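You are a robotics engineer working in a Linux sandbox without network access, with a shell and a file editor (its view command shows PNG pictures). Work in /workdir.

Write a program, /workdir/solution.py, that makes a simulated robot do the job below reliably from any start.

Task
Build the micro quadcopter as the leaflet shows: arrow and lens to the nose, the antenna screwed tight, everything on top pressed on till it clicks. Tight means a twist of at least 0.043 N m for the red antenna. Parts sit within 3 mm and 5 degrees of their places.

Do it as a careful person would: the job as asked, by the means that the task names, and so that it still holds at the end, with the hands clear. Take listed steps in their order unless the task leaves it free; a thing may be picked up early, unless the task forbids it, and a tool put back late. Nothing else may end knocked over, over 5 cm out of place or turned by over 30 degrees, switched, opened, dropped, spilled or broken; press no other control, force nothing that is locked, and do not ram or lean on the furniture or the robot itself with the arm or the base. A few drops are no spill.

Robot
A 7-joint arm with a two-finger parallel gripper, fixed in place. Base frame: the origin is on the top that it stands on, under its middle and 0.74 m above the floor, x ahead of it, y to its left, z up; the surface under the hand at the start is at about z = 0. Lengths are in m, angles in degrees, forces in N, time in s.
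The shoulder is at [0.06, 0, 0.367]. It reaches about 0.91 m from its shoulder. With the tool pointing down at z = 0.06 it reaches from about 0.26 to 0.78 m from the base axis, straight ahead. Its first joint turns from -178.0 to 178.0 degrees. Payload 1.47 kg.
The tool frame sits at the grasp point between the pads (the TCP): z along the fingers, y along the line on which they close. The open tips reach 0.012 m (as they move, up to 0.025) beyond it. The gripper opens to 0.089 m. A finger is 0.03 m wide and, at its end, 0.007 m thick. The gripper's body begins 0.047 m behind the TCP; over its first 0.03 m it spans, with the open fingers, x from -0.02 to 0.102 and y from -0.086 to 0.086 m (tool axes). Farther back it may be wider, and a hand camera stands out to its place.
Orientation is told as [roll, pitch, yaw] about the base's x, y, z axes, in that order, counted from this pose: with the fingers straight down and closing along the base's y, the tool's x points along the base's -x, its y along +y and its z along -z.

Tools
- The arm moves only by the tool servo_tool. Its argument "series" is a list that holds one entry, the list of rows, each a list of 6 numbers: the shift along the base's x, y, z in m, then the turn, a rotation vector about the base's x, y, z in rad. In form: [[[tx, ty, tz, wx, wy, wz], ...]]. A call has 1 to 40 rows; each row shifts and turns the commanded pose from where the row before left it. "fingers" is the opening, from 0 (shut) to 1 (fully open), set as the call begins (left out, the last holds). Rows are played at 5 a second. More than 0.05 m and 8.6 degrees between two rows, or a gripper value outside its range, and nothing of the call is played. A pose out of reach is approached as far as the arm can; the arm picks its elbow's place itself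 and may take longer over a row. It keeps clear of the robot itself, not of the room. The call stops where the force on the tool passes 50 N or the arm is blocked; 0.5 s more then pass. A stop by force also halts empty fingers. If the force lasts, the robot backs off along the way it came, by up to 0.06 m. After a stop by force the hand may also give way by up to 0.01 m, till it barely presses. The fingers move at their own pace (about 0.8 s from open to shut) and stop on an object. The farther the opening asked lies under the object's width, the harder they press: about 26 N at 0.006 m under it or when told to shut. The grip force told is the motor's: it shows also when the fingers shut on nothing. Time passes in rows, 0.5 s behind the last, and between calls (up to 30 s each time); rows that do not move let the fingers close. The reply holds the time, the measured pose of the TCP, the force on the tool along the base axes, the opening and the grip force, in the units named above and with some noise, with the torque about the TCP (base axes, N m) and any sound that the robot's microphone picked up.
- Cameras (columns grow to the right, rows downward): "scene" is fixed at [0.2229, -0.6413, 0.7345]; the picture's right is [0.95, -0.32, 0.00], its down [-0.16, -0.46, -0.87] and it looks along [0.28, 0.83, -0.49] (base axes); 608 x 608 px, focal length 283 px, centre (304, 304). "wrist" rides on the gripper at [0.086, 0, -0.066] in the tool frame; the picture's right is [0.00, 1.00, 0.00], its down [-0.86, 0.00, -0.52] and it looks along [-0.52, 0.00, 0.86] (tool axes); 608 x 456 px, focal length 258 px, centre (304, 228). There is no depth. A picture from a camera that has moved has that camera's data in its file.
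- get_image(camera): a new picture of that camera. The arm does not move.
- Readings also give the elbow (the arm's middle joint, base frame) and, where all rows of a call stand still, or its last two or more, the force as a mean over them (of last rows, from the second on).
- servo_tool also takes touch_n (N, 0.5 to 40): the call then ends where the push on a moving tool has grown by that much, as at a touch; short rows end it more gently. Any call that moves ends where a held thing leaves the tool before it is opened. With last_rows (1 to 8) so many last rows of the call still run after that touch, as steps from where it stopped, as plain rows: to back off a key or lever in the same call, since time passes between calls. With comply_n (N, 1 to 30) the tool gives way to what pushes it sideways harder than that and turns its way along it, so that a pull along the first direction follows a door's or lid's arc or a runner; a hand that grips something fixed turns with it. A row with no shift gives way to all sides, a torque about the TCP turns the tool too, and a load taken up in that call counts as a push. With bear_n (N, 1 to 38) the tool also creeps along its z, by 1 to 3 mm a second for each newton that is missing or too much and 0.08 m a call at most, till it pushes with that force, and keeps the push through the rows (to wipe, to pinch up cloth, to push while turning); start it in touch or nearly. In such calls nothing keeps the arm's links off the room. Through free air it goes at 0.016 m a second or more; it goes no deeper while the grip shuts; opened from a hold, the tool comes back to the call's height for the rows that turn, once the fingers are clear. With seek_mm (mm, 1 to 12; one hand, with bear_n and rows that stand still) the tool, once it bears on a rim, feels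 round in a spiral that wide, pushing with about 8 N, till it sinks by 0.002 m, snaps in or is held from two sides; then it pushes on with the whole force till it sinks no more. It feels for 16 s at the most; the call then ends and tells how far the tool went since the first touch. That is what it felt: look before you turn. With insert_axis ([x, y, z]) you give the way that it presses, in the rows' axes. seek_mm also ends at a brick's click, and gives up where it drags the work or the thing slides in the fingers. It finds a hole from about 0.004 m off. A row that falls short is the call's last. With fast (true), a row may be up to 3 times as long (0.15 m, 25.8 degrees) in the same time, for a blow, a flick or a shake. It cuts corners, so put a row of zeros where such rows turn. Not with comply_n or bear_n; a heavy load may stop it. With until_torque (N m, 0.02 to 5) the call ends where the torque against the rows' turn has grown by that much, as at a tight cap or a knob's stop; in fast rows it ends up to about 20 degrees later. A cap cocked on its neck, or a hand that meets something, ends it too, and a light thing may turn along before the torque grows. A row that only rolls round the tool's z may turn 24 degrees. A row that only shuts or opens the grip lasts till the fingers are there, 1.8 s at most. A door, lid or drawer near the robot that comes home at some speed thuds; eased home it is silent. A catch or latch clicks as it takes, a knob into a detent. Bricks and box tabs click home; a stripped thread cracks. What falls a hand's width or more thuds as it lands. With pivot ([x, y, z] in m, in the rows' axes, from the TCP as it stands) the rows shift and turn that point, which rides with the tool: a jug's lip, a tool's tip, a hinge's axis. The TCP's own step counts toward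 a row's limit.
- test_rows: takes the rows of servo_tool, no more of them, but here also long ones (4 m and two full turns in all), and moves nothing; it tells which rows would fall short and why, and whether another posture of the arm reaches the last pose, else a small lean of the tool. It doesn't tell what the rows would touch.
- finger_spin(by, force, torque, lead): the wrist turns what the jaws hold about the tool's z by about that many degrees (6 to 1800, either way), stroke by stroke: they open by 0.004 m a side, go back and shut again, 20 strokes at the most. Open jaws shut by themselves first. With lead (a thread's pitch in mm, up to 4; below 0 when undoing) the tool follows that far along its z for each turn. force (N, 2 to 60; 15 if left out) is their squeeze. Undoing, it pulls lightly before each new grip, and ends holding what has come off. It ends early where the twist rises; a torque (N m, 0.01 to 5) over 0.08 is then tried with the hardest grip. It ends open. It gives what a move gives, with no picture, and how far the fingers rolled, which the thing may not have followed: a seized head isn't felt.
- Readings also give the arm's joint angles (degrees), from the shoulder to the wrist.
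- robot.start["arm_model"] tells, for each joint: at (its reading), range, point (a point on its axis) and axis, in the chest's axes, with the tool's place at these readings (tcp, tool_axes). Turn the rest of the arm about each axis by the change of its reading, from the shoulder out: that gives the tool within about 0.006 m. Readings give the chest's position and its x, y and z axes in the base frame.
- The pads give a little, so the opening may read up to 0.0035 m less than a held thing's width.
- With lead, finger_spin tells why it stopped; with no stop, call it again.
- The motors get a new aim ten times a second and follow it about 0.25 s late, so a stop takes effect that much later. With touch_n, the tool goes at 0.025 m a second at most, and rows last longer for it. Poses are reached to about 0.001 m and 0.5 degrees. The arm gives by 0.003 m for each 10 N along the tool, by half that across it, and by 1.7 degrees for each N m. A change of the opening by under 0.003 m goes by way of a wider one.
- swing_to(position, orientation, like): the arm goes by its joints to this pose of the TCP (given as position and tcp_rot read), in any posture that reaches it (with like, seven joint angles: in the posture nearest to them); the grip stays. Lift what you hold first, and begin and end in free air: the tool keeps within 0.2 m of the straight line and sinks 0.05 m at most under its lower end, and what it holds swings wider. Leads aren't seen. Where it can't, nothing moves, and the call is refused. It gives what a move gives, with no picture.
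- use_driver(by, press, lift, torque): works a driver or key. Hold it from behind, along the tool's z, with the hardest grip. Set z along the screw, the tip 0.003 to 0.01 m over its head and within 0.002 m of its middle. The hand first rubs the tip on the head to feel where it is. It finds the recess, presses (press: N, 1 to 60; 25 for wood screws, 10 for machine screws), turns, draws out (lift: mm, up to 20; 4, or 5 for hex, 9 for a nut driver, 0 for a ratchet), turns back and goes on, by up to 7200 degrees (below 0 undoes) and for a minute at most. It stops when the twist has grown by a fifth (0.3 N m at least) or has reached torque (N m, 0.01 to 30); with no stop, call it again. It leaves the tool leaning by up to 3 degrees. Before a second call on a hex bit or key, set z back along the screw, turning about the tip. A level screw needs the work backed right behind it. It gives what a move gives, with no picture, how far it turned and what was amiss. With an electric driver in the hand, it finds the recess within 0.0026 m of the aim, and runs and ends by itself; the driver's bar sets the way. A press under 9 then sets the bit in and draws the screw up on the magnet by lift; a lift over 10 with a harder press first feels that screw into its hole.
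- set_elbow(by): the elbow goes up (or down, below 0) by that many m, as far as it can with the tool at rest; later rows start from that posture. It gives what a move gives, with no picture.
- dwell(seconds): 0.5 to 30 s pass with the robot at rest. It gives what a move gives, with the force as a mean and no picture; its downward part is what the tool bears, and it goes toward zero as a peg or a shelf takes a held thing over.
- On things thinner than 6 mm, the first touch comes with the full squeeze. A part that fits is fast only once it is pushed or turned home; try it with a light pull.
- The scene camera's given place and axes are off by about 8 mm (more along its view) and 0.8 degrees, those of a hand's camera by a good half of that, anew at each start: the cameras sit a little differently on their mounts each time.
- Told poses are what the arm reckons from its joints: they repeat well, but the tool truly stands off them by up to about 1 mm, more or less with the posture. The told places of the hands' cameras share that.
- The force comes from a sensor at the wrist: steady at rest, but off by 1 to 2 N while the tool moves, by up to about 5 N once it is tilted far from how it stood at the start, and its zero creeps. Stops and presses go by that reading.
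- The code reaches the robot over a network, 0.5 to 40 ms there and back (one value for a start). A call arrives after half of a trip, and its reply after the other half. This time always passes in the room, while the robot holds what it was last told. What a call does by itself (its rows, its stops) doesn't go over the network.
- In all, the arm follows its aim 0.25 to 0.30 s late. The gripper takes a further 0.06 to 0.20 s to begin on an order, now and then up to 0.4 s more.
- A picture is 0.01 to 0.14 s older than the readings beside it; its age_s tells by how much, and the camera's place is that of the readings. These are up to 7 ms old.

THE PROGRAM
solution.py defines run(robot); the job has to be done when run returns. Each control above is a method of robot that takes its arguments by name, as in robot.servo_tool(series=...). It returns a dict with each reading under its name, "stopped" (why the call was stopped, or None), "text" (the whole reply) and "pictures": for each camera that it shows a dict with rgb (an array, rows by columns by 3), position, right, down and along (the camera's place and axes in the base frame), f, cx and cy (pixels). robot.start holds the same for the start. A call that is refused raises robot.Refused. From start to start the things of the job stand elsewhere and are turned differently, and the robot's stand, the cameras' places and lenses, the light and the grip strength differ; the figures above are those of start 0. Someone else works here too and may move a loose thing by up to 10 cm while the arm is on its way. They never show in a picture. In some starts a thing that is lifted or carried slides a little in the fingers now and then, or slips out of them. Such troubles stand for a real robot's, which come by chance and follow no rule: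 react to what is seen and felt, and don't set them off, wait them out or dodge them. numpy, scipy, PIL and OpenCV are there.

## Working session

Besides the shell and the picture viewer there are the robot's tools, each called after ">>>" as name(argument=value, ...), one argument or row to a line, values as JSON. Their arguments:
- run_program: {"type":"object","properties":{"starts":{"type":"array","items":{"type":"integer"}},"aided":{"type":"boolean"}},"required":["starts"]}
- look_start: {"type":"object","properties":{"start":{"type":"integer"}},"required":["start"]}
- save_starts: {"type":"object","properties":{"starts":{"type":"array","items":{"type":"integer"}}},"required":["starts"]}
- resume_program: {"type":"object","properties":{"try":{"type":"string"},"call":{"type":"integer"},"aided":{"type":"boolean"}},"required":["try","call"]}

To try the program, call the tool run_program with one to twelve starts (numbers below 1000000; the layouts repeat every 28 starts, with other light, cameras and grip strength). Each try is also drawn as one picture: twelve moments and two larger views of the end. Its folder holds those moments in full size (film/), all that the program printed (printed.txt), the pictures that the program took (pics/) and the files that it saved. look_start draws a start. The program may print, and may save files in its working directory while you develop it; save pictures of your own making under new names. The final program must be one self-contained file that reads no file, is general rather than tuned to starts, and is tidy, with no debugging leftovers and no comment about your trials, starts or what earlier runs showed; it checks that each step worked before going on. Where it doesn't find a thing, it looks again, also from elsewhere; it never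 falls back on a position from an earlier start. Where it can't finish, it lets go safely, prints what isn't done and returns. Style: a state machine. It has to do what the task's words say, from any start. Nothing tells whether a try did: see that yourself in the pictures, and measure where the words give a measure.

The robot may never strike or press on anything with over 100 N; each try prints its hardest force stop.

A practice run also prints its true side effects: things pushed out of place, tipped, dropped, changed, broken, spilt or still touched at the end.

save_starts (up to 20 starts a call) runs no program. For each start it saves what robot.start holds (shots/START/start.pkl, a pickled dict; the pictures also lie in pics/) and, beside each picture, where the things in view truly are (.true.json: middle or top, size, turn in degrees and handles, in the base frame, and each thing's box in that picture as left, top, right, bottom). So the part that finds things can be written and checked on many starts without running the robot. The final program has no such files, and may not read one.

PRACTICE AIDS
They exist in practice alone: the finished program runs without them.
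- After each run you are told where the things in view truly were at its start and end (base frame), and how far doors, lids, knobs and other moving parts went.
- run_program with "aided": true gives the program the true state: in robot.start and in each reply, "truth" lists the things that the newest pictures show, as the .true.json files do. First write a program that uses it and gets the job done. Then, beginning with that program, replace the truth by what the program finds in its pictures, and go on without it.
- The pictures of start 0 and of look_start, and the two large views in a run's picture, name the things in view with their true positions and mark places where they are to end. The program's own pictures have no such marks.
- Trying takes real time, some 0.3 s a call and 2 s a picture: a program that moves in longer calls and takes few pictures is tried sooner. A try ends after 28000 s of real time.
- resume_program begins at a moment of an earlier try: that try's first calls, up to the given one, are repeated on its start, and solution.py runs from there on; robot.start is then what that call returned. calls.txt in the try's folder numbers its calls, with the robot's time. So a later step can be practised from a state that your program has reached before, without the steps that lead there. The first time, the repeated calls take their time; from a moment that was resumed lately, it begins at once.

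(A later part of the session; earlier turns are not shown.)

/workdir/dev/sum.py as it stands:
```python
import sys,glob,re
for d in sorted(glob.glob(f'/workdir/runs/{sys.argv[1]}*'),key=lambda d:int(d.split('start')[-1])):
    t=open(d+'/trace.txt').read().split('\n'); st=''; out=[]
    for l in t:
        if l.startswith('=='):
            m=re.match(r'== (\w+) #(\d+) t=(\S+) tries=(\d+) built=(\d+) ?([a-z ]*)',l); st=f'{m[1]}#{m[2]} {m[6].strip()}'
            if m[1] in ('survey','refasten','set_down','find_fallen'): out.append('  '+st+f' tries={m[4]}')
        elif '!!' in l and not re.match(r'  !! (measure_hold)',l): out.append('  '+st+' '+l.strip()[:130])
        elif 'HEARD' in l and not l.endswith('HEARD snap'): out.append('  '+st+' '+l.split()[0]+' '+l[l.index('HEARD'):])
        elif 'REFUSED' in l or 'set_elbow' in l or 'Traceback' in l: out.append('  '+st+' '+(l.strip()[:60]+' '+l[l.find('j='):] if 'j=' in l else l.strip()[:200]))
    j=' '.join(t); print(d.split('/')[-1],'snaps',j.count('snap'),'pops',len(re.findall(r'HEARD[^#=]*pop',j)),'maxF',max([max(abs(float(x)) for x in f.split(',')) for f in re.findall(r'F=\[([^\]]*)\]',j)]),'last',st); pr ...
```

>>> run_program(
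  starts=[56,57,60,61,62,64,66,69,71,72,73,74],
)

```text
start 56: the program ran to its end; ended at 1768 s after 1461 calls; force stops 0; side effects: none; picture: runs/022_start56/film.png
truly, at the start (base frame, m): green flight controller middle [0.553, 0.336, 0.025], turned 11.0 degrees; blue camera middle [0.252, 0.205, 0.028], turned -8.0 degrees; yellow cover middle [0.614, 0.215, 0.031], turned -27.0 degrees; slim purple battery middle [0.611, 0.116, 0.01], turned 100.0 degrees; red antenna middle [0.21, 0.232, 0.048], turned -66.0 degrees; white duct middle [0.187, 0.154, 0.029], turned 162.0 degrees; white duct middle [0.115, 0.376, 0.029], turned -124.0 degrees; white duct middle [0.427, 0.156, 0.029], turned -147.0 degrees; white duct middle [0.478, 0.384, 0.029], turned 168.0 degrees; orange propeller middle [0.272, 0.107, 0.007], turned -138.0 degrees; orange propeller middle [0.717, 0.339, 0.007], turned -179.0 degrees; green propeller middle [0.348, 0.107, 0.007], turned -30.0 degrees; green propeller middle [0.633, 0.389, 0.025], turned 159.0 degrees; carbon frame middle [0.375, 0.28, 0.042], turned 0.0 degrees; quadcopter leaflet middle [0.403, 0.542, 0.133], turned -2.0 degrees; blue jig board middle [0.375, 0.28, 0.017], turned 0.0 degrees
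truly, at the end (base frame, m): blue camera middle [0.349, 0.233, 0.048], turned -17.0 degrees; yellow cover middle [0.364, 0.282, 0.05], turned -18.0 degrees; slim purple battery middle [0.364, 0.282, 0.066], turned -18.0 degrees; red antenna middle [0.379, 0.327, 0.072], turned -137.0 degrees; white duct middle [0.31, 0.222, 0.048], turned 16.0 degrees; white duct middle [0.116, 0.376, 0.029], turned -124.0 degrees; white duct middle [0.427, 0.156, 0.029], turned -147.0 degrees; white duct middle [0.575, 0.219, 0.029], turned 153.0 degrees; orange propeller middle [0.272, 0.107, 0.007], turned -138.0 degrees; orange propeller middle [0.717, 0.339, 0.007], turned -179.0 degrees; green propeller middle [0.348, 0.107, 0.007], turned -30.0 degrees; green propeller middle [0.634, 0.389, 0.025], turned 159.0 degrees; carbon frame middle [0.364, 0.282, 0.042], turned -18.0 degrees; blue jig board middle [0.375, 0.28, 0.017], turned 0.0 degrees; quadcopter leaflet middle [0.403, 0.542, 0.133], turned -2.0 degrees
CHECK: the antenna is not fast on its seat
CHECK: the antenna is not fast on its seat
SEAT: the duct does not go onto its seat
SEAT: the duct does not go onto its seat
SEAT: the duct does not go onto its seat
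SEAT: the duct does not go onto its seat
SEAT: the duct does not go onto its seat
SEAT: the duct does not go onto its seat
SEAT: the duct does not go onto its seat
SEAT: the duct does not go onto its seat
SEAT: the duct does not go onto its seat
Not done: duct, duct, duct, orange propeller, green propeller, green propeller, orange propeller, a catch that has let go, a catch that has let go.
clock 1768.5 calls 1461 cpu 145 rss 300

start 57: the program ran to its end; ended at 667 s after 426 calls; force stops 0; side effects: none; picture: runs/022_start57/film.png
truly, at the start (base frame, m): green flight controller middle [0.632, 0.305, 0.025], turned 153.0 degrees; blue camera middle [0.377, 0.188, 0.028], turned 94.0 degrees; yellow cover middle [0.758, 0.302, 0.013], turned -72.0 degrees; slim purple battery middle [0.616, 0.229, 0.028], turned 62.0 degrees; red antenna middle [0.531, 0.313, 0.048], turned -50.0 degrees; white duct middle [0.241, 0.124, 0.023], turned 10.0 degrees; white duct middle [0.303, 0.225, 0.029], turned -29.0 degrees; white duct middle [0.148, 0.345, 0.029], turned -93.0 degrees; white duct middle [0.285, 0.305, 0.029], turned 0.0 degrees; orange propeller middle [0.539, 0.378, 0.025], turned 42.0 degrees; orange propeller middle [0.479, 0.379, 0.025], turned -23.0 degrees; green propeller middle [0.635, 0.123, 0.007], turned -144.0 degrees; green propeller middle [0.46, 0.133, 0.02], turned -91.0 degrees; carbon frame middle [0.425, 0.28, 0.042], turned 0.0 degrees; blue jig board middle [0.425, 0.28, 0.017], turned 0.0 degrees; quadcopter leaflet middle [0.436, 0.565, 0.133], turned 1.0 degrees
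truly, at the end (base frame, m): blue camera middle [0.425, 0.229, 0.047], turned 0.0 degrees; yellow cover middle [0.425, 0.28, 0.05], turned 0.0 degrees; slim purple battery middle [0.425, 0.28, 0.066], turned 0.0 degrees; red antenna middle [0.425, 0.327, 0.072], turned -26.0 degrees; white duct middle [0.475, 0.322, 0.048], turned 0.0 degrees; white duct middle [0.375, 0.238, 0.048], turned 2.0 degrees; white duct middle [0.475, 0.238, 0.048], turned 0.0 degrees; white duct middle [0.375, 0.322, 0.048], turned 120.0 degrees; orange propeller middle [0.475, 0.322, 0.058], turned 0.0 degrees; orange propeller middle [0.375, 0.238, 0.058], turned 0.0 degrees; green propeller middle [0.475, 0.238, 0.058], turned -179.0 degrees; green propeller middle [0.375, 0.322, 0.058], turned -180.0 degrees; carbon frame middle [0.425, 0.28, 0.042], turned 0.0 degrees; blue jig board middle [0.425, 0.28, 0.017], turned 0.0 degrees; quadcopter leaflet middle [0.436, 0.565, 0.133], turned 1.0 degrees
The quadcopter is built.
clock 667.4 calls 426 cpu 63 rss 297

start 60: the program ran to its end; ended at 1150 s after 681 calls; force stops 0; side effects: none; picture: runs/022_start60/film.png
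truly, at the start (base frame, m): green flight controller middle [0.776, 0.355, 0.007], turned 56.0 degrees; blue camera middle [0.639, 0.323, 0.028], turned -142.0 degrees; yellow cover middle [0.687, 0.436, 0.021], turned -69.0 degrees; slim purple battery middle [0.765, 0.159, 0.01], turned -177.0 degrees; red antenna middle [0.241, 0.236, 0.048], turned 45.0 degrees; white duct middle [0.233, 0.177, 0.029], turned 169.0 degrees; white duct middle [0.528, 0.083, 0.011], turned -60.0 degrees; white duct middle [0.322, 0.11, 0.02], turned 64.0 degrees; white duct middle [0.227, 0.297, 0.029], turned -169.0 degrees; orange propeller middle [0.392, 0.384, 0.025], turned 44.0 degrees; orange propeller middle [0.653, 0.15, 0.025], turned 79.0 degrees; green propeller middle [0.246, 0.102, 0.007], turned -97.0 degrees; green propeller middle [0.44, 0.116, 0.007], turned -69.0 degrees; carbon frame middle [0.425, 0.28, 0.042], turned 0.0 degrees; blue jig board middle [0.425, 0.28, 0.017], turned 0.0 degrees; quadcopter leaflet middle [0.409, 0.535, 0.133], turned 1.0 degrees
truly, at the end (base frame, m): blue camera middle [0.425, 0.229, 0.047], turned 0.0 degrees; yellow cover middle [0.425, 0.28, 0.05], turned 0.0 degrees; slim purple battery middle [0.425, 0.28, 0.066], turned 1.0 degrees; red antenna middle [0.425, 0.327, 0.072], turned 44.0 degrees; white duct middle [0.375, 0.238, 0.048], turned 124.0 degrees; white duct middle [0.475, 0.322, 0.048], turned 120.0 degrees; white duct middle [0.475, 0.238, 0.048], turned 1.0 degrees; white duct middle [0.375, 0.322, 0.048], turned 121.0 degrees; orange propeller middle [0.459, 0.333, 0.033], turned -104.0 degrees; orange propeller middle [0.375, 0.238, 0.058], turned 0.0 degrees; green propeller middle [0.375, 0.322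, 0.058], turned -180.0 degrees; green propeller middle [0.475, 0.238, 0.058], turned 0.0 degrees; carbon frame middle [0.425, 0.28, 0.042], turned 0.0 degrees; quadcopter leaflet middle [0.409, 0.535, 0.133], turned 1.0 degrees; blue jig board middle [0.425, 0.28, 0.017], turned 0.0 degrees
GRIP: the cover slipped out of the fingers
GRIP: the battery has been moved
SEAT: the green propeller is not in the fingers as it should be
GRIP: the fingers missed the orange propeller
GRIP: the fingers missed the orange propeller
SEAT: the orange propeller slipped out of the fingers
GRIP: there is no grip on the orange propeller
GRIP: there is no grip on the orange propeller
GRIP: there is no grip on the orange propeller
GRIP: there is no grip on the orange propeller
GRIP: there is no grip on the orange propeller
GRIP: there is no grip on the orange propeller
GRIP: there is no grip on the orange propeller
GRIP: there is no grip on the orange propeller
INSPECT: the orange propeller is not where it was seen
Not done: orange propeller.
clock 1150.1 calls 681 cpu 165 rss 302

start 61: the program ran to its end; ended at 693 s after 429 calls; force stops 0; side effects: none; picture: runs/022_start61/film.png
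truly, at the start (base frame, m): green flight controller middle [0.688, 0.105, 0.007], turned -3.0 degrees; blue camera middle [0.323, 0.233, 0.028], turned 155.0 degrees; yellow cover middle [0.769, 0.335, 0.013], turned -92.0 degrees; slim purple battery middle [0.563, 0.112, 0.01], turned 52.0 degrees; red antenna middle [0.17, 0.319, 0.048], turned -84.0 degrees; white duct middle [0.185, 0.205, 0.029], turned 0.0 degrees; white duct middle [0.305, 0.131, 0.025], turned 20.0 degrees; white duct middle [0.41, 0.081, 0.011], turned -66.0 degrees; white duct middle [0.316, 0.341, 0.029], turned 176.0 degrees; orange propeller middle [0.727, 0.237, 0.007], turned 98.0 degrees; orange propeller middle [0.573, 0.243, 0.025], turned -164.0 degrees; green propeller middle [0.768, 0.242, 0.007], turned -98.0 degrees; green propeller middle [0.632, 0.265, 0.025], turned -88.0 degrees
truly, at the end (base frame, m): blue camera middle [0.425, 0.229, 0.047], turned 0.0 degrees; yellow cover middle [0.425, 0.28, 0.05], turned 0.0 degrees; slim purple battery middle [0.425, 0.28, 0.066], turned 0.0 degrees; red antenna middle [0.426, 0.327, 0.072], turned -109.0 degrees; white duct middle [0.376, 0.322, 0.048], turned -1.0 degrees; white duct middle [0.476, 0.322, 0.048], turned 0.0 degrees; white duct middle [0.475, 0.238, 0.048], turned -120.0 degrees; white duct middle [0.375, 0.238, 0.048], turned 0.0 degrees; orange propeller middle [0.476, 0.322, 0.058], turned 179.0 degrees; orange propeller middle [0.375, 0.238, 0.058], turned 180.0 degrees; green propeller middle [0.376, 0.322, 0.058], turned -180.0 degrees; green propeller middle [0.475, 0.238, 0.058], turned -180.0 degrees; carbon frame middle [0.425, 0.28, 0.042], turned 0.0 degrees; quadcopter leaflet middle [0.437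, 0.547, 0.133], turned -1.0 degrees; blue jig board middle [0.425, 0.28, 0.017], turned 0.0 degrees
The quadcopter is built.
clock 693.5 calls 429 cpu 71 rss 296

start 62: the program ran to its end; ended at 683 s after 411 calls; force stops 0; side effects: none; picture: runs/022_start62/film.png
truly, at the start (base frame, m): green flight controller middle [0.62, 0.108, 0.007], turned -58.0 degrees; blue camera middle [0.607, 0.177, 0.028], turned 46.0 degrees; yellow cover middle [0.756, 0.108, 0.013], turned -141.0 degrees; slim purple battery middle [0.518, 0.141, 0.028], turned -136.0 degrees; red antenna middle [0.397, 0.167, 0.048], turned -134.0 degrees; white duct middle [0.235, 0.205, 0.029], turned 0.0 degrees; white duct middle [0.593, 0.367, 0.029], turned 155.0 degrees; white duct middle [0.345, 0.086, 0.011], turned -43.0 degrees; white duct middle [0.314, 0.347, 0.029], turned 28.0 degrees; orange propeller middle [0.428, 0.083, 0.007], turned 132.0 degrees; orange propeller middle [0.826, 0.296, 0.007], turned 90.0 degrees; green propeller middle [0.687, 0.191, 0.025], turned 159.0 degrees; green propeller middle [0.462, 0.368, 0.025], turned -166.0 degrees
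truly, at the end (base frame, m): blue camera middle [0.475, 0.228, 0.047], turned -1.0 degrees; yellow cover middle [0.475, 0.279, 0.05], turned 0.0 degrees; slim purple battery middle [0.475, 0.279, 0.066], turned 0.0 degrees; red antenna middle [0.475, 0.326, 0.072], turned 77.0 degrees; white duct middle [0.525, 0.237, 0.048], turned 118.0 degrees; white duct middle [0.425, 0.321, 0.048], turned 120.0 degrees; white duct middle [0.525, 0.321, 0.048], turned 124.0 degrees; white duct middle [0.425, 0.237, 0.048], turned 0.0 degrees; orange propeller middle [0.425, 0.237, 0.058], turned 180.0 degrees; orange propeller middle [0.525, 0.321, 0.058], turned -180.0 degrees; green propeller middle [0.425, 0.321, 0.058], turned -180.0 degrees; green propeller middle [0.525, 0.237, 0.058], turned -180.0 degrees; carbon frame middle [0.475, 0.279, 0.042], turned 0.0 degrees; quadcopter leaflet middle [0.49, 0.537, 0.133], turned -1.0 degrees; blue jig board middle [0.475, 0.28, 0.017], turned 0.0 degrees
The quadcopter is built.
clock 682.9 calls 411 cpu 65 rss 291

start 64: the program ran to its end; ended at 659 s after 405 calls; force stops 0; side effects: none; picture: runs/022_start64/film.png
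truly, at the start (base frame, m): green flight controller middle [0.508, 0.032, 0.025], turned -156.0 degrees; blue camera middle [0.396, -0.238, 0.01], turned -154.0 degrees; yellow cover middle [0.6, -0.127, 0.031], turned -131.0 degrees; slim purple battery middle [0.439, -0.223, 0.028], turned -138.0 degrees; red antenna middle [0.306, 0.074, 0.048], turned -15.0 degrees; white duct middle [0.24, 0.049, 0.029], turned -45.0 degrees; white duct middle [0.298, -0.062, 0.029], turned -104.0 degrees; white duct middle [0.368, 0.155, 0.029], turned -71.0 degrees; white duct middle [0.41, 0.045, 0.029], turned 89.0 degrees; orange propeller middle [0.702, -0.132, 0.025], turned 168.0 degrees; orange propeller middle [0.578, -0.294, 0.025], turned 145.0 degrees; green propeller middle [0.35, -0.145, 0.025], turned 45.0 degrees; green propeller middle [0.741, -0.238, 0.007], turned -160.0 degrees; carbon frame middle [0.463, -0.067, 0.042], turned -45.0 degrees; blue jig board middle [0.463, -0.067, 0.017], turned -45.0 degrees
truly, at the end (base frame, m): blue camera middle [0.427, -0.104, 0.047], turned -44.0 degrees; yellow cover middle [0.463, -0.068, 0.05], turned -45.0 degrees; slim purple battery middle [0.463, -0.068, 0.066], turned -45.0 degrees; red antenna middle [0.496, -0.034, 0.072], turned -28.0 degrees; white duct middle [0.398, -0.062, 0.048], turned 77.0 degrees; white duct middle [0.528, -0.073, 0.048], turned 76.0 degrees; white duct middle [0.469, -0.133, 0.048], turned -165.0 degrees; white duct middle [0.457, -0.003, 0.048], turned -165.0 degrees; orange propeller middle [0.398, -0.062, 0.058], turned 135.0 degrees; orange propeller middle [0.528, -0.073, 0.058], turned 135.0 degrees; green propeller middle [0.469, -0.133, 0.058], turned -45.0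 degrees; green propeller middle [0.457, -0.003, 0.058], turned 135.0 degrees; carbon frame middle [0.463, -0.068, 0.042], turned -45.0 degrees; blue jig board middle [0.463, -0.067, 0.017], turned -45.0 degrees; quadcopter leaflet middle [0.588, 0.199, 0.133], turned -44.0 degrees
The quadcopter is built.
clock 658.7 calls 405 cpu 63 rss 293

start 66: the program ran to its end; ended at 1178 s after 525 calls; force stops 0; side effects: none; picture: runs/022_start66/film.png
truly, at the start (base frame, m): green flight controller middle [0.505, 0.131, 0.017], turned 127.0 degrees; blue camera middle [0.693, 0.219, 0.028], turned 27.0 degrees; yellow cover middle [0.679, 0.361, 0.031], turned 52.0 degrees; slim purple battery middle [0.791, 0.156, 0.009], turned 171.0 degrees; red antenna middle [0.169, 0.357, 0.03], turned 179.0 degrees; white duct middle [0.32, 0.344, 0.029], turned -121.0 degrees; white duct middle [0.59, 0.381, 0.029], turned -27.0 degrees; white duct middle [0.235, 0.305, 0.029], turned 0.0 degrees; white duct middle [0.335, 0.121, 0.022], turned 134.0 degrees; orange propeller middle [0.582, 0.115, 0.006], turned 98.0 degrees; orange propeller middle [0.565, 0.261, 0.025], turned 76.0 degrees; green propeller middle [0.8, 0.252, 0.007], turned -7.0 degrees; green propeller middle [0.708, 0.088, 0.007], turned 129.0 degrees; carbon frame middle [0.475, 0.28, 0.042], turned 0.0 degrees; blue jig board middle [0.475, 0.28, 0.017], turned 0.0 degrees
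truly, at the end (base frame, m): blue camera middle [0.475, 0.228, 0.047], turned 0.0 degrees; yellow cover middle [0.475, 0.279, 0.05], turned 180.0 degrees; slim purple battery middle [0.475, 0.279, 0.066], turned 0.0 degrees; red antenna middle [0.475, 0.326, 0.072], turned -29.0 degrees; white duct middle [0.425, 0.238, 0.048], turned 0.0 degrees; white duct middle [0.425, 0.322, 0.048], turned 120.0 degrees; white duct middle [0.525, 0.237, 0.048], turned 120.0 degrees; white duct middle [0.525, 0.321, 0.048], turned 120.0 degrees; orange propeller middle [0.582, 0.115, 0.006], turned 98.0 degrees; orange propeller middle [0.414, 0.228, 0.051], turned -83.0 degrees; green propeller middle [0.8, 0.252, 0.007], turned -7.0 degrees; green propeller middle [0.708, 0.088, 0.007], turned 129.0 degrees; carbon frame middle [0.475, 0.279, 0.042], turned 0.0 degrees; quadcopter leaflet middle [0.49, 0.553, 0.133], turned -2.0 degrees; blue jig board middle [0.475, 0.28, 0.017], turned 0.0 degrees
GRIP: the battery slipped out of the fingers
SEAT: the orange propeller slipped out of the fingers
GRIP: there is no grip on the orange propeller
GRIP: there is no grip on the orange propeller
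GRIP: there is no grip on the orange propeller
GRIP: there is no grip on the orange propeller
GRIP: there is no grip on the orange propeller
GRIP: there is no grip on the orange propeller
GRIP: there is no grip on the orange propeller
GRIP: there is no grip on the orange propeller
GRIP: there is no grip on the orange propeller
GRIP: there is no grip on the orange propeller
GRIP: there is no grip on the orange propeller
GRIP: there is no grip on the orange propeller
Not done: orange propeller, green propeller, green propeller, orange propeller.
clock 1178.2 calls 525 cpu 477 rss 296

start 69: the program ran to its end; ended at 861 s after 544 calls; force stops 0; side effects: none; picture: runs/022_start69/film.png
truly, at the start (base frame, m): green flight controller middle [0.608, 0.041, 0.007], turned -69.0 degrees; blue camera middle [0.441, 0.059, 0.01], turned -114.0 degrees; yellow cover middle [0.72, 0.168, 0.031], turned -136.0 degrees; slim purple battery middle [0.501, 0.077, 0.021], turned -38.0 degrees; red antenna middle [0.253, 0.101, 0.048], turned 109.0 degrees; white duct middle [0.297, 0.331, 0.029], turned 175.0 degrees; white duct middle [0.287, 0.155, 0.029], turned -3.0 degrees; white duct middle [0.292, 0.238, 0.029], turned 173.0 degrees; white duct middle [0.312, 0.039, 0.011], turned -170.0 degrees; orange propeller middle [0.79, 0.278, 0.007], turned -131.0 degrees; orange propeller middle [0.725, 0.355, 0.025], turned -97.0 degrees; green propeller middle [0.618, 0.117, 0.025], turned -17.0 degrees; green propeller middle [0.606, 0.313, 0.025], turned -81.0 degrees; carbon frame middle [0.475, 0.23, 0.042], turned 0.0 degrees; blue jig board middle [0.475, 0.23, 0.017], turned 0.0 degrees
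truly, at the end (base frame, m): blue camera middle [0.475, 0.178, 0.047], turned 0.0 degrees; yellow cover middle [0.476, 0.23, 0.05], turned 0.0 degrees; slim purple battery middle [0.476, 0.23, 0.066], turned 1.0 degrees; red antenna middle [0.476, 0.277, 0.072], turned -7.0 degrees; white duct middle [0.525, 0.188, 0.048], turned 120.0 degrees; white duct middle [0.425, 0.188, 0.048], turned 0.0 degrees; white duct middle [0.426, 0.272, 0.048], turned 121.0 degrees; white duct middle [0.526, 0.272, 0.048], turned -119.0 degrees; orange propeller middle [0.425, 0.188, 0.058], turned -180.0 degrees; orange propeller middle [0.526, 0.272, 0.058], turned 180.0 degrees; green propeller middle [0.525, 0.188, 0.058], turned 0.0 degrees; green propeller middle [0.426, 0.272, 0.058], turned 180.0 degrees; carbon frame middle [0.476, 0.23, 0.042], turned 0.0 degrees; blue jig board middle [0.475, 0.23, 0.017], turned 0.0 degrees; quadcopter leaflet middle [0.402, 0.503, 0.133], turned 3.0 degrees
CHECK: the antenna is not fast on its seat
INSPECT: the antenna is not where it was seen
The quadcopter is built.
clock 861.3 calls 544 cpu 86 rss 297

start 71: the program ran to its end; ended at 724 s after 435 calls; force stops 0; side effects: none; picture: runs/022_start71/film.png
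truly, at the start (base frame, m): green flight controller middle [0.755, 0.331, 0.025], turned 144.0 degrees; blue camera middle [0.599, 0.098, 0.028], turned -180.0 degrees; yellow cover middle [0.793, 0.138, 0.013], turned 58.0 degrees; slim purple battery middle [0.744, 0.047, 0.01], turned 162.0 degrees; red antenna middle [0.332, 0.299, 0.048], turned 156.0 degrees; white duct middle [0.235, 0.155, 0.029], turned 0.0 degrees; white duct middle [0.502, 0.076, 0.023], turned 37.0 degrees; white duct middle [0.231, 0.304, 0.029], turned -156.0 degrees; white duct middle [0.335, 0.125, 0.029], turned -46.0 degrees; orange propeller middle [0.522, 0.326, 0.025], turned -16.0 degrees; orange propeller middle [0.636, 0.045, 0.007], turned 120.0 degrees; green propeller middle [0.821, 0.32, 0.007], turned -131.0 degrees; green propeller middle [0.668, 0.215, 0.025], turned 107.0 degrees; carbon frame middle [0.475, 0.23, 0.042], turned 0.0 degrees; blue jig board middle [0.475, 0.23, 0.017], turned 0.0 degrees
truly, at the end (base frame, m): blue camera middle [0.475, 0.178, 0.047], turned -1.0 degrees; yellow cover middle [0.475, 0.23, 0.05], turned -180.0 degrees; slim purple battery middle [0.475, 0.23, 0.066], turned 0.0 degrees; red antenna middle [0.475, 0.277, 0.072], turned 142.0 degrees; white duct middle [0.525, 0.188, 0.048], turned 3.0 degrees; white duct middle [0.525, 0.272, 0.048], turned 0.0 degrees; white duct middle [0.425, 0.187, 0.048], turned 120.0 degrees; white duct middle [0.425, 0.271, 0.048], turned 121.0 degrees; orange propeller middle [0.425, 0.187, 0.058], turned 0.0 degrees; orange propeller middle [0.525, 0.272, 0.058], turned -180.0 degrees; green propeller middle [0.525, 0.188, 0.058], turned -179.0 degrees; green propeller middle [0.425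, 0.271, 0.058], turned 0.0 degrees; carbon frame middle [0.475, 0.23, 0.042], turned 0.0 degrees; blue jig board middle [0.475, 0.23, 0.017], turned 0.0 degrees; quadcopter leaflet middle [0.577, 0.505, 0.133], turned -1.0 degrees
The quadcopter is built.
clock 724.5 calls 435 cpu 61 rss 293

start 72: the program ran to its end; ended at 808 s after 501 calls; force stops 1, the hardest at 50 N; side effects: none; picture: runs/022_start72/film.png
truly, at the start (base frame, m): green flight controller middle [0.523, 0.287, 0.025], turned -136.0 degrees; blue camera middle [0.777, 0.264, 0.01], turned 137.0 degrees; yellow cover middle [0.595, 0.24, 0.031], turned 53.0 degrees; slim purple battery middle [0.459, 0.162, 0.028], turned 135.0 degrees; red antenna middle [0.113, 0.338, 0.03], turned 79.0 degrees; white duct middle [0.185, 0.205, 0.029], turned 0.0 degrees; white duct middle [0.284, 0.155, 0.029], turned -75.0 degrees; white duct middle [0.185, 0.305, 0.029], turned 0.0 degrees; white duct middle [0.237, 0.383, 0.029], turned -171.0 degrees; orange propeller middle [0.314, 0.255, 0.025], turned 144.0 degrees; orange propeller middle [0.634, 0.092, 0.007], turned -43.0 degrees; green propeller middle [0.768, 0.352, 0.007], turned 35.0 degrees; green propeller middle [0.688, 0.158, 0.025], turned 157.0 degrees; carbon frame middle [0.425, 0.28, 0.042], turned 0.0 degrees; blue jig board middle [0.425, 0.28, 0.017], turned 0.0 degrees; quadcopter leaflet middle [0.361, 0.555, 0.133], turned 3.0 degrees
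truly, at the end (base frame, m): blue camera middle [0.425, 0.228, 0.047], turned 0.0 degrees; yellow cover middle [0.425, 0.28, 0.05], turned -179.0 degrees; slim purple battery middle [0.425, 0.28, 0.066], turned 0.0 degrees; red antenna middle [0.425, 0.327, 0.072], turned 48.0 degrees; white duct middle [0.375, 0.321, 0.048], turned 1.0 degrees; white duct middle [0.475, 0.322, 0.048], turned -120.0 degrees; white duct middle [0.375, 0.237, 0.048], turned 0.0 degrees; white duct middle [0.475, 0.238, 0.048], turned 120.0 degrees; orange propeller middle [0.475, 0.322, 0.058], turned -180.0 degrees; orange propeller middle [0.375, 0.237, 0.058], turned 0.0 degrees; green propeller middle [0.475, 0.238, 0.058], turned -180.0 degrees; green propeller middle [0.375, 0.321, 0.058], turned -180.0 degrees; carbon frame middle [0.425, 0.28, 0.042], turned 0.0 degrees; blue jig board middle [0.425, 0.28, 0.017], turned 0.0 degrees; quadcopter leaflet middle [0.361, 0.555, 0.133], turned 3.0 degrees
GRIP: the green propeller slipped out of the fingers
The quadcopter is built.
clock 807.6 calls 501 cpu 74 rss 284

start 73: the program ran to its end; ended at 788 s after 515 calls; force stops 0; side effects: none; picture: runs/022_start73/film.png
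truly, at the start (base frame, m): green flight controller middle [0.65, 0.288, 0.025], turned -18.0 degrees; blue camera middle [0.207, 0.366, 0.028], turned 122.0 degrees; yellow cover middle [0.518, 0.114, 0.024], turned -21.0 degrees; slim purple battery middle [0.701, 0.114, 0.009], turned 117.0 degrees; red antenna middle [0.611, 0.389, 0.048], turned 140.0 degrees; white duct middle [0.425, 0.097, 0.011], turned 5.0 degrees; white duct middle [0.305, 0.317, 0.029], turned -45.0 degrees; white duct middle [0.185, 0.305, 0.029], turned 0.0 degrees; white duct middle [0.332, 0.106, 0.011], turned -118.0 degrees; orange propeller middle [0.745, 0.217, 0.007], turned 3.0 degrees; orange propeller middle [0.615, 0.119, 0.007], turned -2.0 degrees; green propeller middle [0.443, 0.382, 0.025], turned 124.0 degrees; green propeller middle [0.666, 0.396, 0.025], turned -98.0 degrees; carbon frame middle [0.425, 0.28, 0.042], turned 0.0 degrees; quadcopter leaflet middle [0.367, 0.547, 0.133], turned -4.0 degrees; blue jig board middle [0.425, 0.28, 0.017], turned 0.0 degrees
truly, at the end (base frame, m): blue camera middle [0.425, 0.229, 0.047], turned -1.0 degrees; yellow cover middle [0.425, 0.28, 0.05], turned 0.0 degrees; slim purple battery middle [0.425, 0.28, 0.066], turned -1.0 degrees; red antenna middle [0.425, 0.327, 0.072], turned 150.0 degrees; white duct middle [0.475, 0.238, 0.048], turned 119.0 degrees; white duct middle [0.375, 0.238, 0.048], turned -120.0 degrees; white duct middle [0.375, 0.322, 0.048], turned 119.0 degrees; white duct middle [0.475, 0.322, 0.048], turned -1.0 degrees; orange propeller middle [0.375, 0.238, 0.058], turned 0.0 degrees; orange propeller middle [0.475, 0.322, 0.058], turned 180.0 degrees; green propeller middle [0.475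, 0.238, 0.058], turned -180.0 degrees; green propeller middle [0.375, 0.322, 0.058], turned 180.0 degrees; carbon frame middle [0.425, 0.28, 0.042], turned 0.0 degrees; blue jig board middle [0.425, 0.28, 0.017], turned 0.0 degrees; quadcopter leaflet middle [0.367, 0.547, 0.133], turned -4.0 degrees
The quadcopter is built.
clock 788.3 calls 515 cpu 76 rss 297

start 74: the program ran to its end; ended at 735 s after 457 calls; force stops 0; side effects: none; picture: runs/022_start74/film.png
truly, at the start (base frame, m): green flight controller middle [0.465, 0.387, 0.025], turned 117.0 degrees; blue camera middle [0.589, 0.402, 0.028], turned 124.0 degrees; yellow cover middle [0.687, 0.407, 0.023], turned 91.0 degrees; slim purple battery middle [0.713, 0.273, 0.01], turned 38.0 degrees; red antenna middle [0.248, 0.246, 0.048], turned 43.0 degrees; white duct middle [0.236, 0.129, 0.024], turned -93.0 degrees; white duct middle [0.096, 0.399, 0.029], turned -53.0 degrees; white duct middle [0.344, 0.151, 0.029], turned -16.0 degrees; white duct middle [0.192, 0.319, 0.029], turned 112.0 degrees; orange propeller middle [0.549, 0.241, 0.025], turned 141.0 degrees; orange propeller middle [0.578, 0.327, 0.025], turned -138.0 degrees; green propeller middle [0.466, 0.106, 0.007], turned 87.0 degrees; green propeller middle [0.294, 0.284, 0.025], turned -93.0 degrees; carbon frame middle [0.375, 0.28, 0.042], turned 0.0 degrees; blue jig board middle [0.375, 0.28, 0.017], turned 0.0 degrees; landing pad middle [-0.12, 0.317, 0.001], its own corners [[-0.287, 0.159, 0.001], [0.04, 0.155, 0.001], [0.039, 0.485, 0.001], [-0.143, 0.375, 0.001]], 88% lying open
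truly, at the end (base frame, m): blue camera middle [0.375, 0.228, 0.047], turned -1.0 degrees; yellow cover middle [0.375, 0.279, 0.05], turned -179.0 degrees; slim purple battery middle [0.375, 0.279, 0.066], turned 0.0 degrees; red antenna middle [0.375, 0.326, 0.072], turned -139.0 degrees; white duct middle [0.425, 0.238, 0.048], turned -119.0 degrees; white duct middle [0.325, 0.321, 0.048], turned -120.0 degrees; white duct middle [0.425, 0.322, 0.048], turned 2.0 degrees; white duct middle [0.325, 0.237, 0.048], turned -120.0 degrees; orange propeller middle [0.325, 0.237, 0.058], turned -180.0 degrees; orange propeller middle [0.425, 0.322, 0.058], turned 180.0 degrees; green propeller middle [0.325, 0.321, 0.058], turned 0.0 degrees; green propeller middle [0.425, 0.238, 0.058], turned 180.0 degrees; carbon frame middle [0.375, 0.279, 0.042], turned 0.0 degrees; blue jig board middle [0.375, 0.28, 0.017], turned 0.0 degrees; quadcopter leaflet middle [0.447, 0.551, 0.133], turned 3.0 degrees
The quadcopter is built.
clock 735.4 calls 457 cpu 72 rss 299
```

```bash
cd /workdir; python dev/sum.py 022 2>&1 | cut -c1-200 | head -120; grep -n "^== screw\|^== seat.*antenna" runs/022_start56/trace.txt
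```

```text
022_start56 snaps 4 pops 2 maxF 18.8 last finish#1459 duct
  set_down#79 camera tries=0
  check#196 antenna !! check: the antenna is not fast on its seat
  check#235 antenna !! check: the antenna is not fast on its seat
  seat#286 duct #298 HEARD pop
  seat#286 duct !! seat: the duct does not go onto its seat
  set_down#364 duct tries=1
  inspect#371 duct #381 t=639.3 set_elbow  {'by': 0.3} p=[0.5762, 0.2164, 0.108 j=[38, 36, -16, 106, 15, 39, 118]
  seat#393 duct !! seat: the duct does not go onto its seat
  set_down#459 duct tries=3
  set_down#459 duct #460 t=716.5 set_elbow  {'by': 0.3} p=[0.3243, 0.2376, 0.098 j=[27, 10, 14, 152, -8, 19, -133]
  seat#488 duct !! seat: the duct does not go onto its seat
  set_down#574 duct tries=5
  refasten#705  tries=0
  refasten#705  #711 HEARD pop
  refasten#730 cover tries=0
  seat#773 duct !! seat: the duct does not go onto its seat
  set_down#855 duct tries=1
  seat#935 duct !! seat: the duct does not go onto its seat
  set_down#1017 duct tries=4
  seat#1046 duct !! seat: the duct does not go onto its seat
  set_down#1128 duct tries=6
  seat#1159 duct !! seat: the duct does not go onto its seat
  set_down#1243 duct tries=8
  seat#1271 duct !! seat: the duct does not go onto its seat
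  set_down#1350 duct tries=10
  seat#1378 duct !! seat: the duct does not go onto its seat
  set_down#1452 duct tries=12
022_start57 snaps 11 pops 0 maxF 11.7 last finish#424 

022_start60 snaps 10 pops 0 maxF 10.9 last finish#679 
  set_down#44 flight controller tries=0
  grip#118 cover !! grip: the cover slipped out of the fingers
  find_fallen#126 cover tries=1
  find_fallen#126 cover #128 t=173.4 set_elbow  {'by': 0.3} p=[0.6786, 0.3932, 0.089 j=[16, 64, 9, 74, 83, 45, -142]
  find_fallen#126 cover #132 t=179.2 set_elbow  {'by': 0.3} p=[0.664, 0.4063, 0.1835 j=[44, 48, -14, 79, 16, 35, -34]
  inspect#135 cover #136 t=185.9 set_elbow  {'by': 0.3} p=[0.6681, 0.3372, 0.171 j=[34, 42, -6, 90, 11, 28, 66]
  set_down#151 cover tries=1
  set_down#151 cover #155 t=212.2 set_elbow  {'by': 0.3} p=[0.5838, 0.2117, 0.076 j=[-23, 48, 38, 116, 99, 23, -146]
  grip#168 cover #170 t=231.5 set_elbow  {'by': 0.3} p=[0.581, 0.2158, 0.1173 j=[41, 37, -20, 105, 18, 42, 86]
  grip#202 battery !! grip: the battery has been moved
  set_down#227 battery tries=1
  inspect#379 duct #380 t=635.0 set_elbow  {'by': 0.3} p=[0.4754, 0.2392, 0.106 j=[59, 28, -28, 125, 23, 33, 59]
  grip#389 duct #391 t=655.0 set_elbow  {'by': 0.3} p=[0.5223, 0.0823, 0.095 j=[24, 25, -13, 129, 12, 27, 137]
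  inspect#410 orange propeller #411 t=684.0 set_elbow  {'by': 0.3} p=[0.4747, 0.3215, 0.104 j=[14, 33, 24, 115, -22, 36, -143]
  seat#452 green propeller !! seat: the green propeller is not in the fingers as it should be
  set_down#455 green propeller tries=1
  grip#468 green propeller #470 t=763.9 set_elbow  {'by': 0.3} p=[0.5803, 0.2162, 0.11] j=[41, 38, -20, 105, 19, 40, 100]
  grip#523 orange propeller !! grip: the fingers missed the orange propeller
  grip#537 orange propeller !! grip: the fingers missed the orange propeller
  seat#560 orange propeller #562 HEARD thud
  seat#560 orange propeller !! seat: the orange propeller slipped out of the fingers
  find_fallen#562 orange propeller tries=3
  grip#575 orange propeller !! grip: there is no grip on the orange propeller
  grip#588 orange propeller !! grip: there is no grip on the orange propeller
  grip#600 orange propeller !! grip: there is no grip on the orange propeller
  grip#612 orange propeller !! grip: there is no grip on the orange propeller
  grip#621 orange propeller !! grip: there is no grip on the orange propeller
  grip#627 orange propeller !! grip: there is no grip on the orange propeller
  inspect#627 orange propeller #628 t=1050.7 set_elbow  {'by': 0.3} p=[0.4772, 0.3555, 0.11 j=[26, 48, 20, 83, -15, 72, -131]
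  grip#640 orange propeller !! grip: there is no grip on the orange propeller
  grip#652 orange propeller !! grip: there is no grip on the orange propeller
  inspect#652 orange propeller !! inspect: the orange propeller is not where it was seen
  survey#664  tries=12
022_start61 snaps 11 pops 0 maxF 11.2 last finish#427 
  grip#98 cover #100 t=141.0 set_elbow  {'by': 0.3} p=[0.7417, 0.3254, 0.086 j=[17, 64, 13, 66, -20, 32, -69]
  inspect#120 battery #121 t=168.4 set_elbow  {'by': 0.3} p=[0.4245, 0.2733, 0.105 j=[19, 20, 16, 138, 43, 16, -97]
  grip#127 battery #129 t=179.3 set_elbow  {'by': 0.3} p=[0.5654, 0.1098, 0.090 j=[24, 32, -12, 117, 12, 32, 79]
  inspect#206 duct #216 t=406.8 set_elbow  {'by': 0.3} p=[0.1985, 0.2292, 0.101 j=[20, 8, 38, 152, -8, 41, 6]
  grip#219 duct #221 t=416.9 set_elbow  {'by': 0.3} p=[0.1955, 0.225, 0.1046 j=[18, 7, 39, 153, -8, 42, -146]
  seat#230 duct #231 t=432.6 set_elbow  {'by': 0.3} p=[0.1868, 0.2044, 0.088 j=[6, -1, 52, 168, 28, 20, 30]
  seat#230 duct !! straighten [5.7, -1.2, 52.0, 168.4, 28.1, 20.4, 30.3] vs [ 59.  -1.  -2. 169.  25.  20.  33.]
  survey#278  tries=0
  grip#353 green propeller #355 t=608.1 set_elbow  {'by': 0.3} p=[0.7392, 0.2347, 0.080 j=[7, 58, 15, 80, -26, 25, -70]
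  grip#379 green propeller #381 t=640.7 set_elbow  {'by': 0.3} p=[0.6036, 0.2554, 0.098 j=[6, 39, 17, 113, -40, 12, -50]
022_start62 snaps 11 pops 0 maxF 10.4 last finish#409 
  inspect#301 orange propeller #305 t=558.0 set_elbow  {'by': 0.3} p=[0.4305, 0.0864, 0.095 j=[50, 16, -33, 147, 25, 21, -50]
  grip#308 orange propeller #310 t=565.8 set_elbow  {'by': 0.3} p=[0.4299, 0.0764, 0.096 j=[52, 17, -36, 147, 27, 21, 66]
022_start64 snaps 11 pops 0 maxF 10.4 last finish#403 
  inspect#208 duct #209 t=385.9 set_elbow  {'by': 0.3} p=[0.3957, -0.0586, 0.10 j=[32, 10, -48, 155, -92, 2, -59]
  inspect#208 duct !! straighten [31.7, 10.0, -47.5, 155.4, -92.0, 2.3, -58.9] vs [-27.   7.  11. 156. -93.  10. -61.]
  grip#252 duct #254 t=460.8 set_elbow  {'by': 0.3} p=[0.3585, 0.1602, 0.113 j=[-14, 5, 40, 156, -11, 20, -144]
  grip#305 orange propeller #307 t=546.4 set_elbow  {'by': 0.3} p=[0.6688, -0.1356, 0.10 j=[-2, 40, -9, 109, 21, 12, 62]
022_start66 snaps 7 pops 0 maxF 11.3 last finish#523 orange propeller
  inspect#127 battery #134 t=177.6 set_elbow  {'by': 0.3} p=[0.7675, 0.1444, 0.094 j=[26, 58, -18, 79, 29, 28, 70]
  set_down#150 battery tries=0
  set_down#182 battery tries=1
  grip#201 battery !! grip: the battery slipped out of the fingers
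  find_fallen#209 battery tries=3
  set_down#238 battery tries=3
  grip#277 antenna #279 t=371.6 set_elbow  {'by': 0.3} p=[0.1619, 0.3546, 0.109 j=[34, 12, 37, 150, -19, 22, -77]
  inspect#326 duct #336 t=568.9 set_elbow  {'by': 0.3} p=[0.5612, 0.3678, 0.102 j=[27, 39, 8, 110, -20, 12, -69]
  seat#436 orange propeller #438 HEARD thud
  seat#436 orange propeller !! seat: the orange propeller slipped out of the fingers
  find_fallen#438 orange propeller tries=1
  grip#451 orange propeller !! grip: there is no grip on the orange propeller
  grip#457 orange propeller !! grip: there is no grip on the orange propeller
  grip#463 orange propeller !! grip: there is no grip on the orange propeller
  grip#472 orange propeller !! grip: there is no grip on the orange propeller
  grip#478 orange propeller !! grip: there is no grip on the orange propeller
  grip#484 orange propeller !! grip: there is no grip on the orange propeller
  grip#490 orange propeller !! grip: there is no grip on the orange propeller
  grip#496 orange propeller !! grip: there is no grip on the orange propeller
  grip#502 orange propeller !! grip: there is no grip on the orange propeller
  grip#511 orange propeller !! grip: there is no grip on the orange propeller
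  grip#517 orange propeller !! grip: there is no grip on the orange propeller
  grip#523 orange propeller !! grip: there is no grip on the orange propeller
022_start69 snaps 11 pops 0 maxF 11.3 last finish#542 
  grip#71 camera #73 t=107.4 set_elbow  {'by': 0.3} p=[0.4389, 0.0656, 0.0987 j=[-17, 15, 24, 146, -17, 21, -143]
  set_down#156 antenna tries=0
  check#208 antenna #210 t=281.8 set_elbow  {'by': 0.3} p=[0.4747, 0.2782, 0.157 j=[59, 22, -26, 121, 15, 40, 170]
  check#208 antenna !! straighten [59.3, 22.4, -26.1, 121.1, 15.1, 39.7, 170.4] vs [  34.   20.    0.  121.    0.   39. -179.]
  check#208 antenna !! check: the antenna is not fast on its seat
  inspect#218 antenna !! inspect: the antenna is not where it was seen
  set_down#245 antenna tries=3
  inspect#252 antenna #253 t=357.3 set_elbow  {'by': 0.3} p=[0.6593, 0.1831, 0.087 j=[34, 51, -22, 86, 23, 47, 84]
  set_down#268 antenna tries=4
  set_down#268 antenna #269 t=376.8 set_elbow  {'by': 0.3} p=[0.6597, 0.1903, 0.087 j=[-7, 61, 12, 76, 47, 66, -128]
  grip#282 antenna #284 t=397.0 set_elbow  {'by': 0.3} p=[0.6279, 0.1976, 0.124 j=[43, 36, -22, 114, 40, 16, 50]
  grip#467 green propeller #469 t=779.6 set_elbow  {'by': 0.3} p=[0.5801, 0.3049, 0.102 j=[15, 38, 13, 114, -32, 11, -50]
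222:== seat #183 t=247.9 tries=0 built=4 antenna (210.0,231.7,18.0) tilt 0.0 yaw 125.7 score 0.80
229:== screw #188 t=253.5 tries=0 built=4 antenna (210.0,231.7,18.0) tilt 0.0 yaw 125.7 score 0.80
264:== seat #218 t=410.5 tries=1 built=4 antenna (373.9,326.4,47.9) tilt 2.3 yaw 101.3 score 0.71
283:== screw #231 t=424.5 tries=1 built=4 antenna (373.9,326.4,47.9) tilt 2.3 yaw 101.3 score 0.71
314:== seat #257 t=473.5 tries=2 built=4 antenna (376.2,327.4,47.8) tilt 0.4 yaw 93.0 score 0.73
321:== screw #262 t=478.0 tries=2 built=4 antenna (376.2,327.4,47.8) tilt 0.4 yaw 93.0 score 0.73
```

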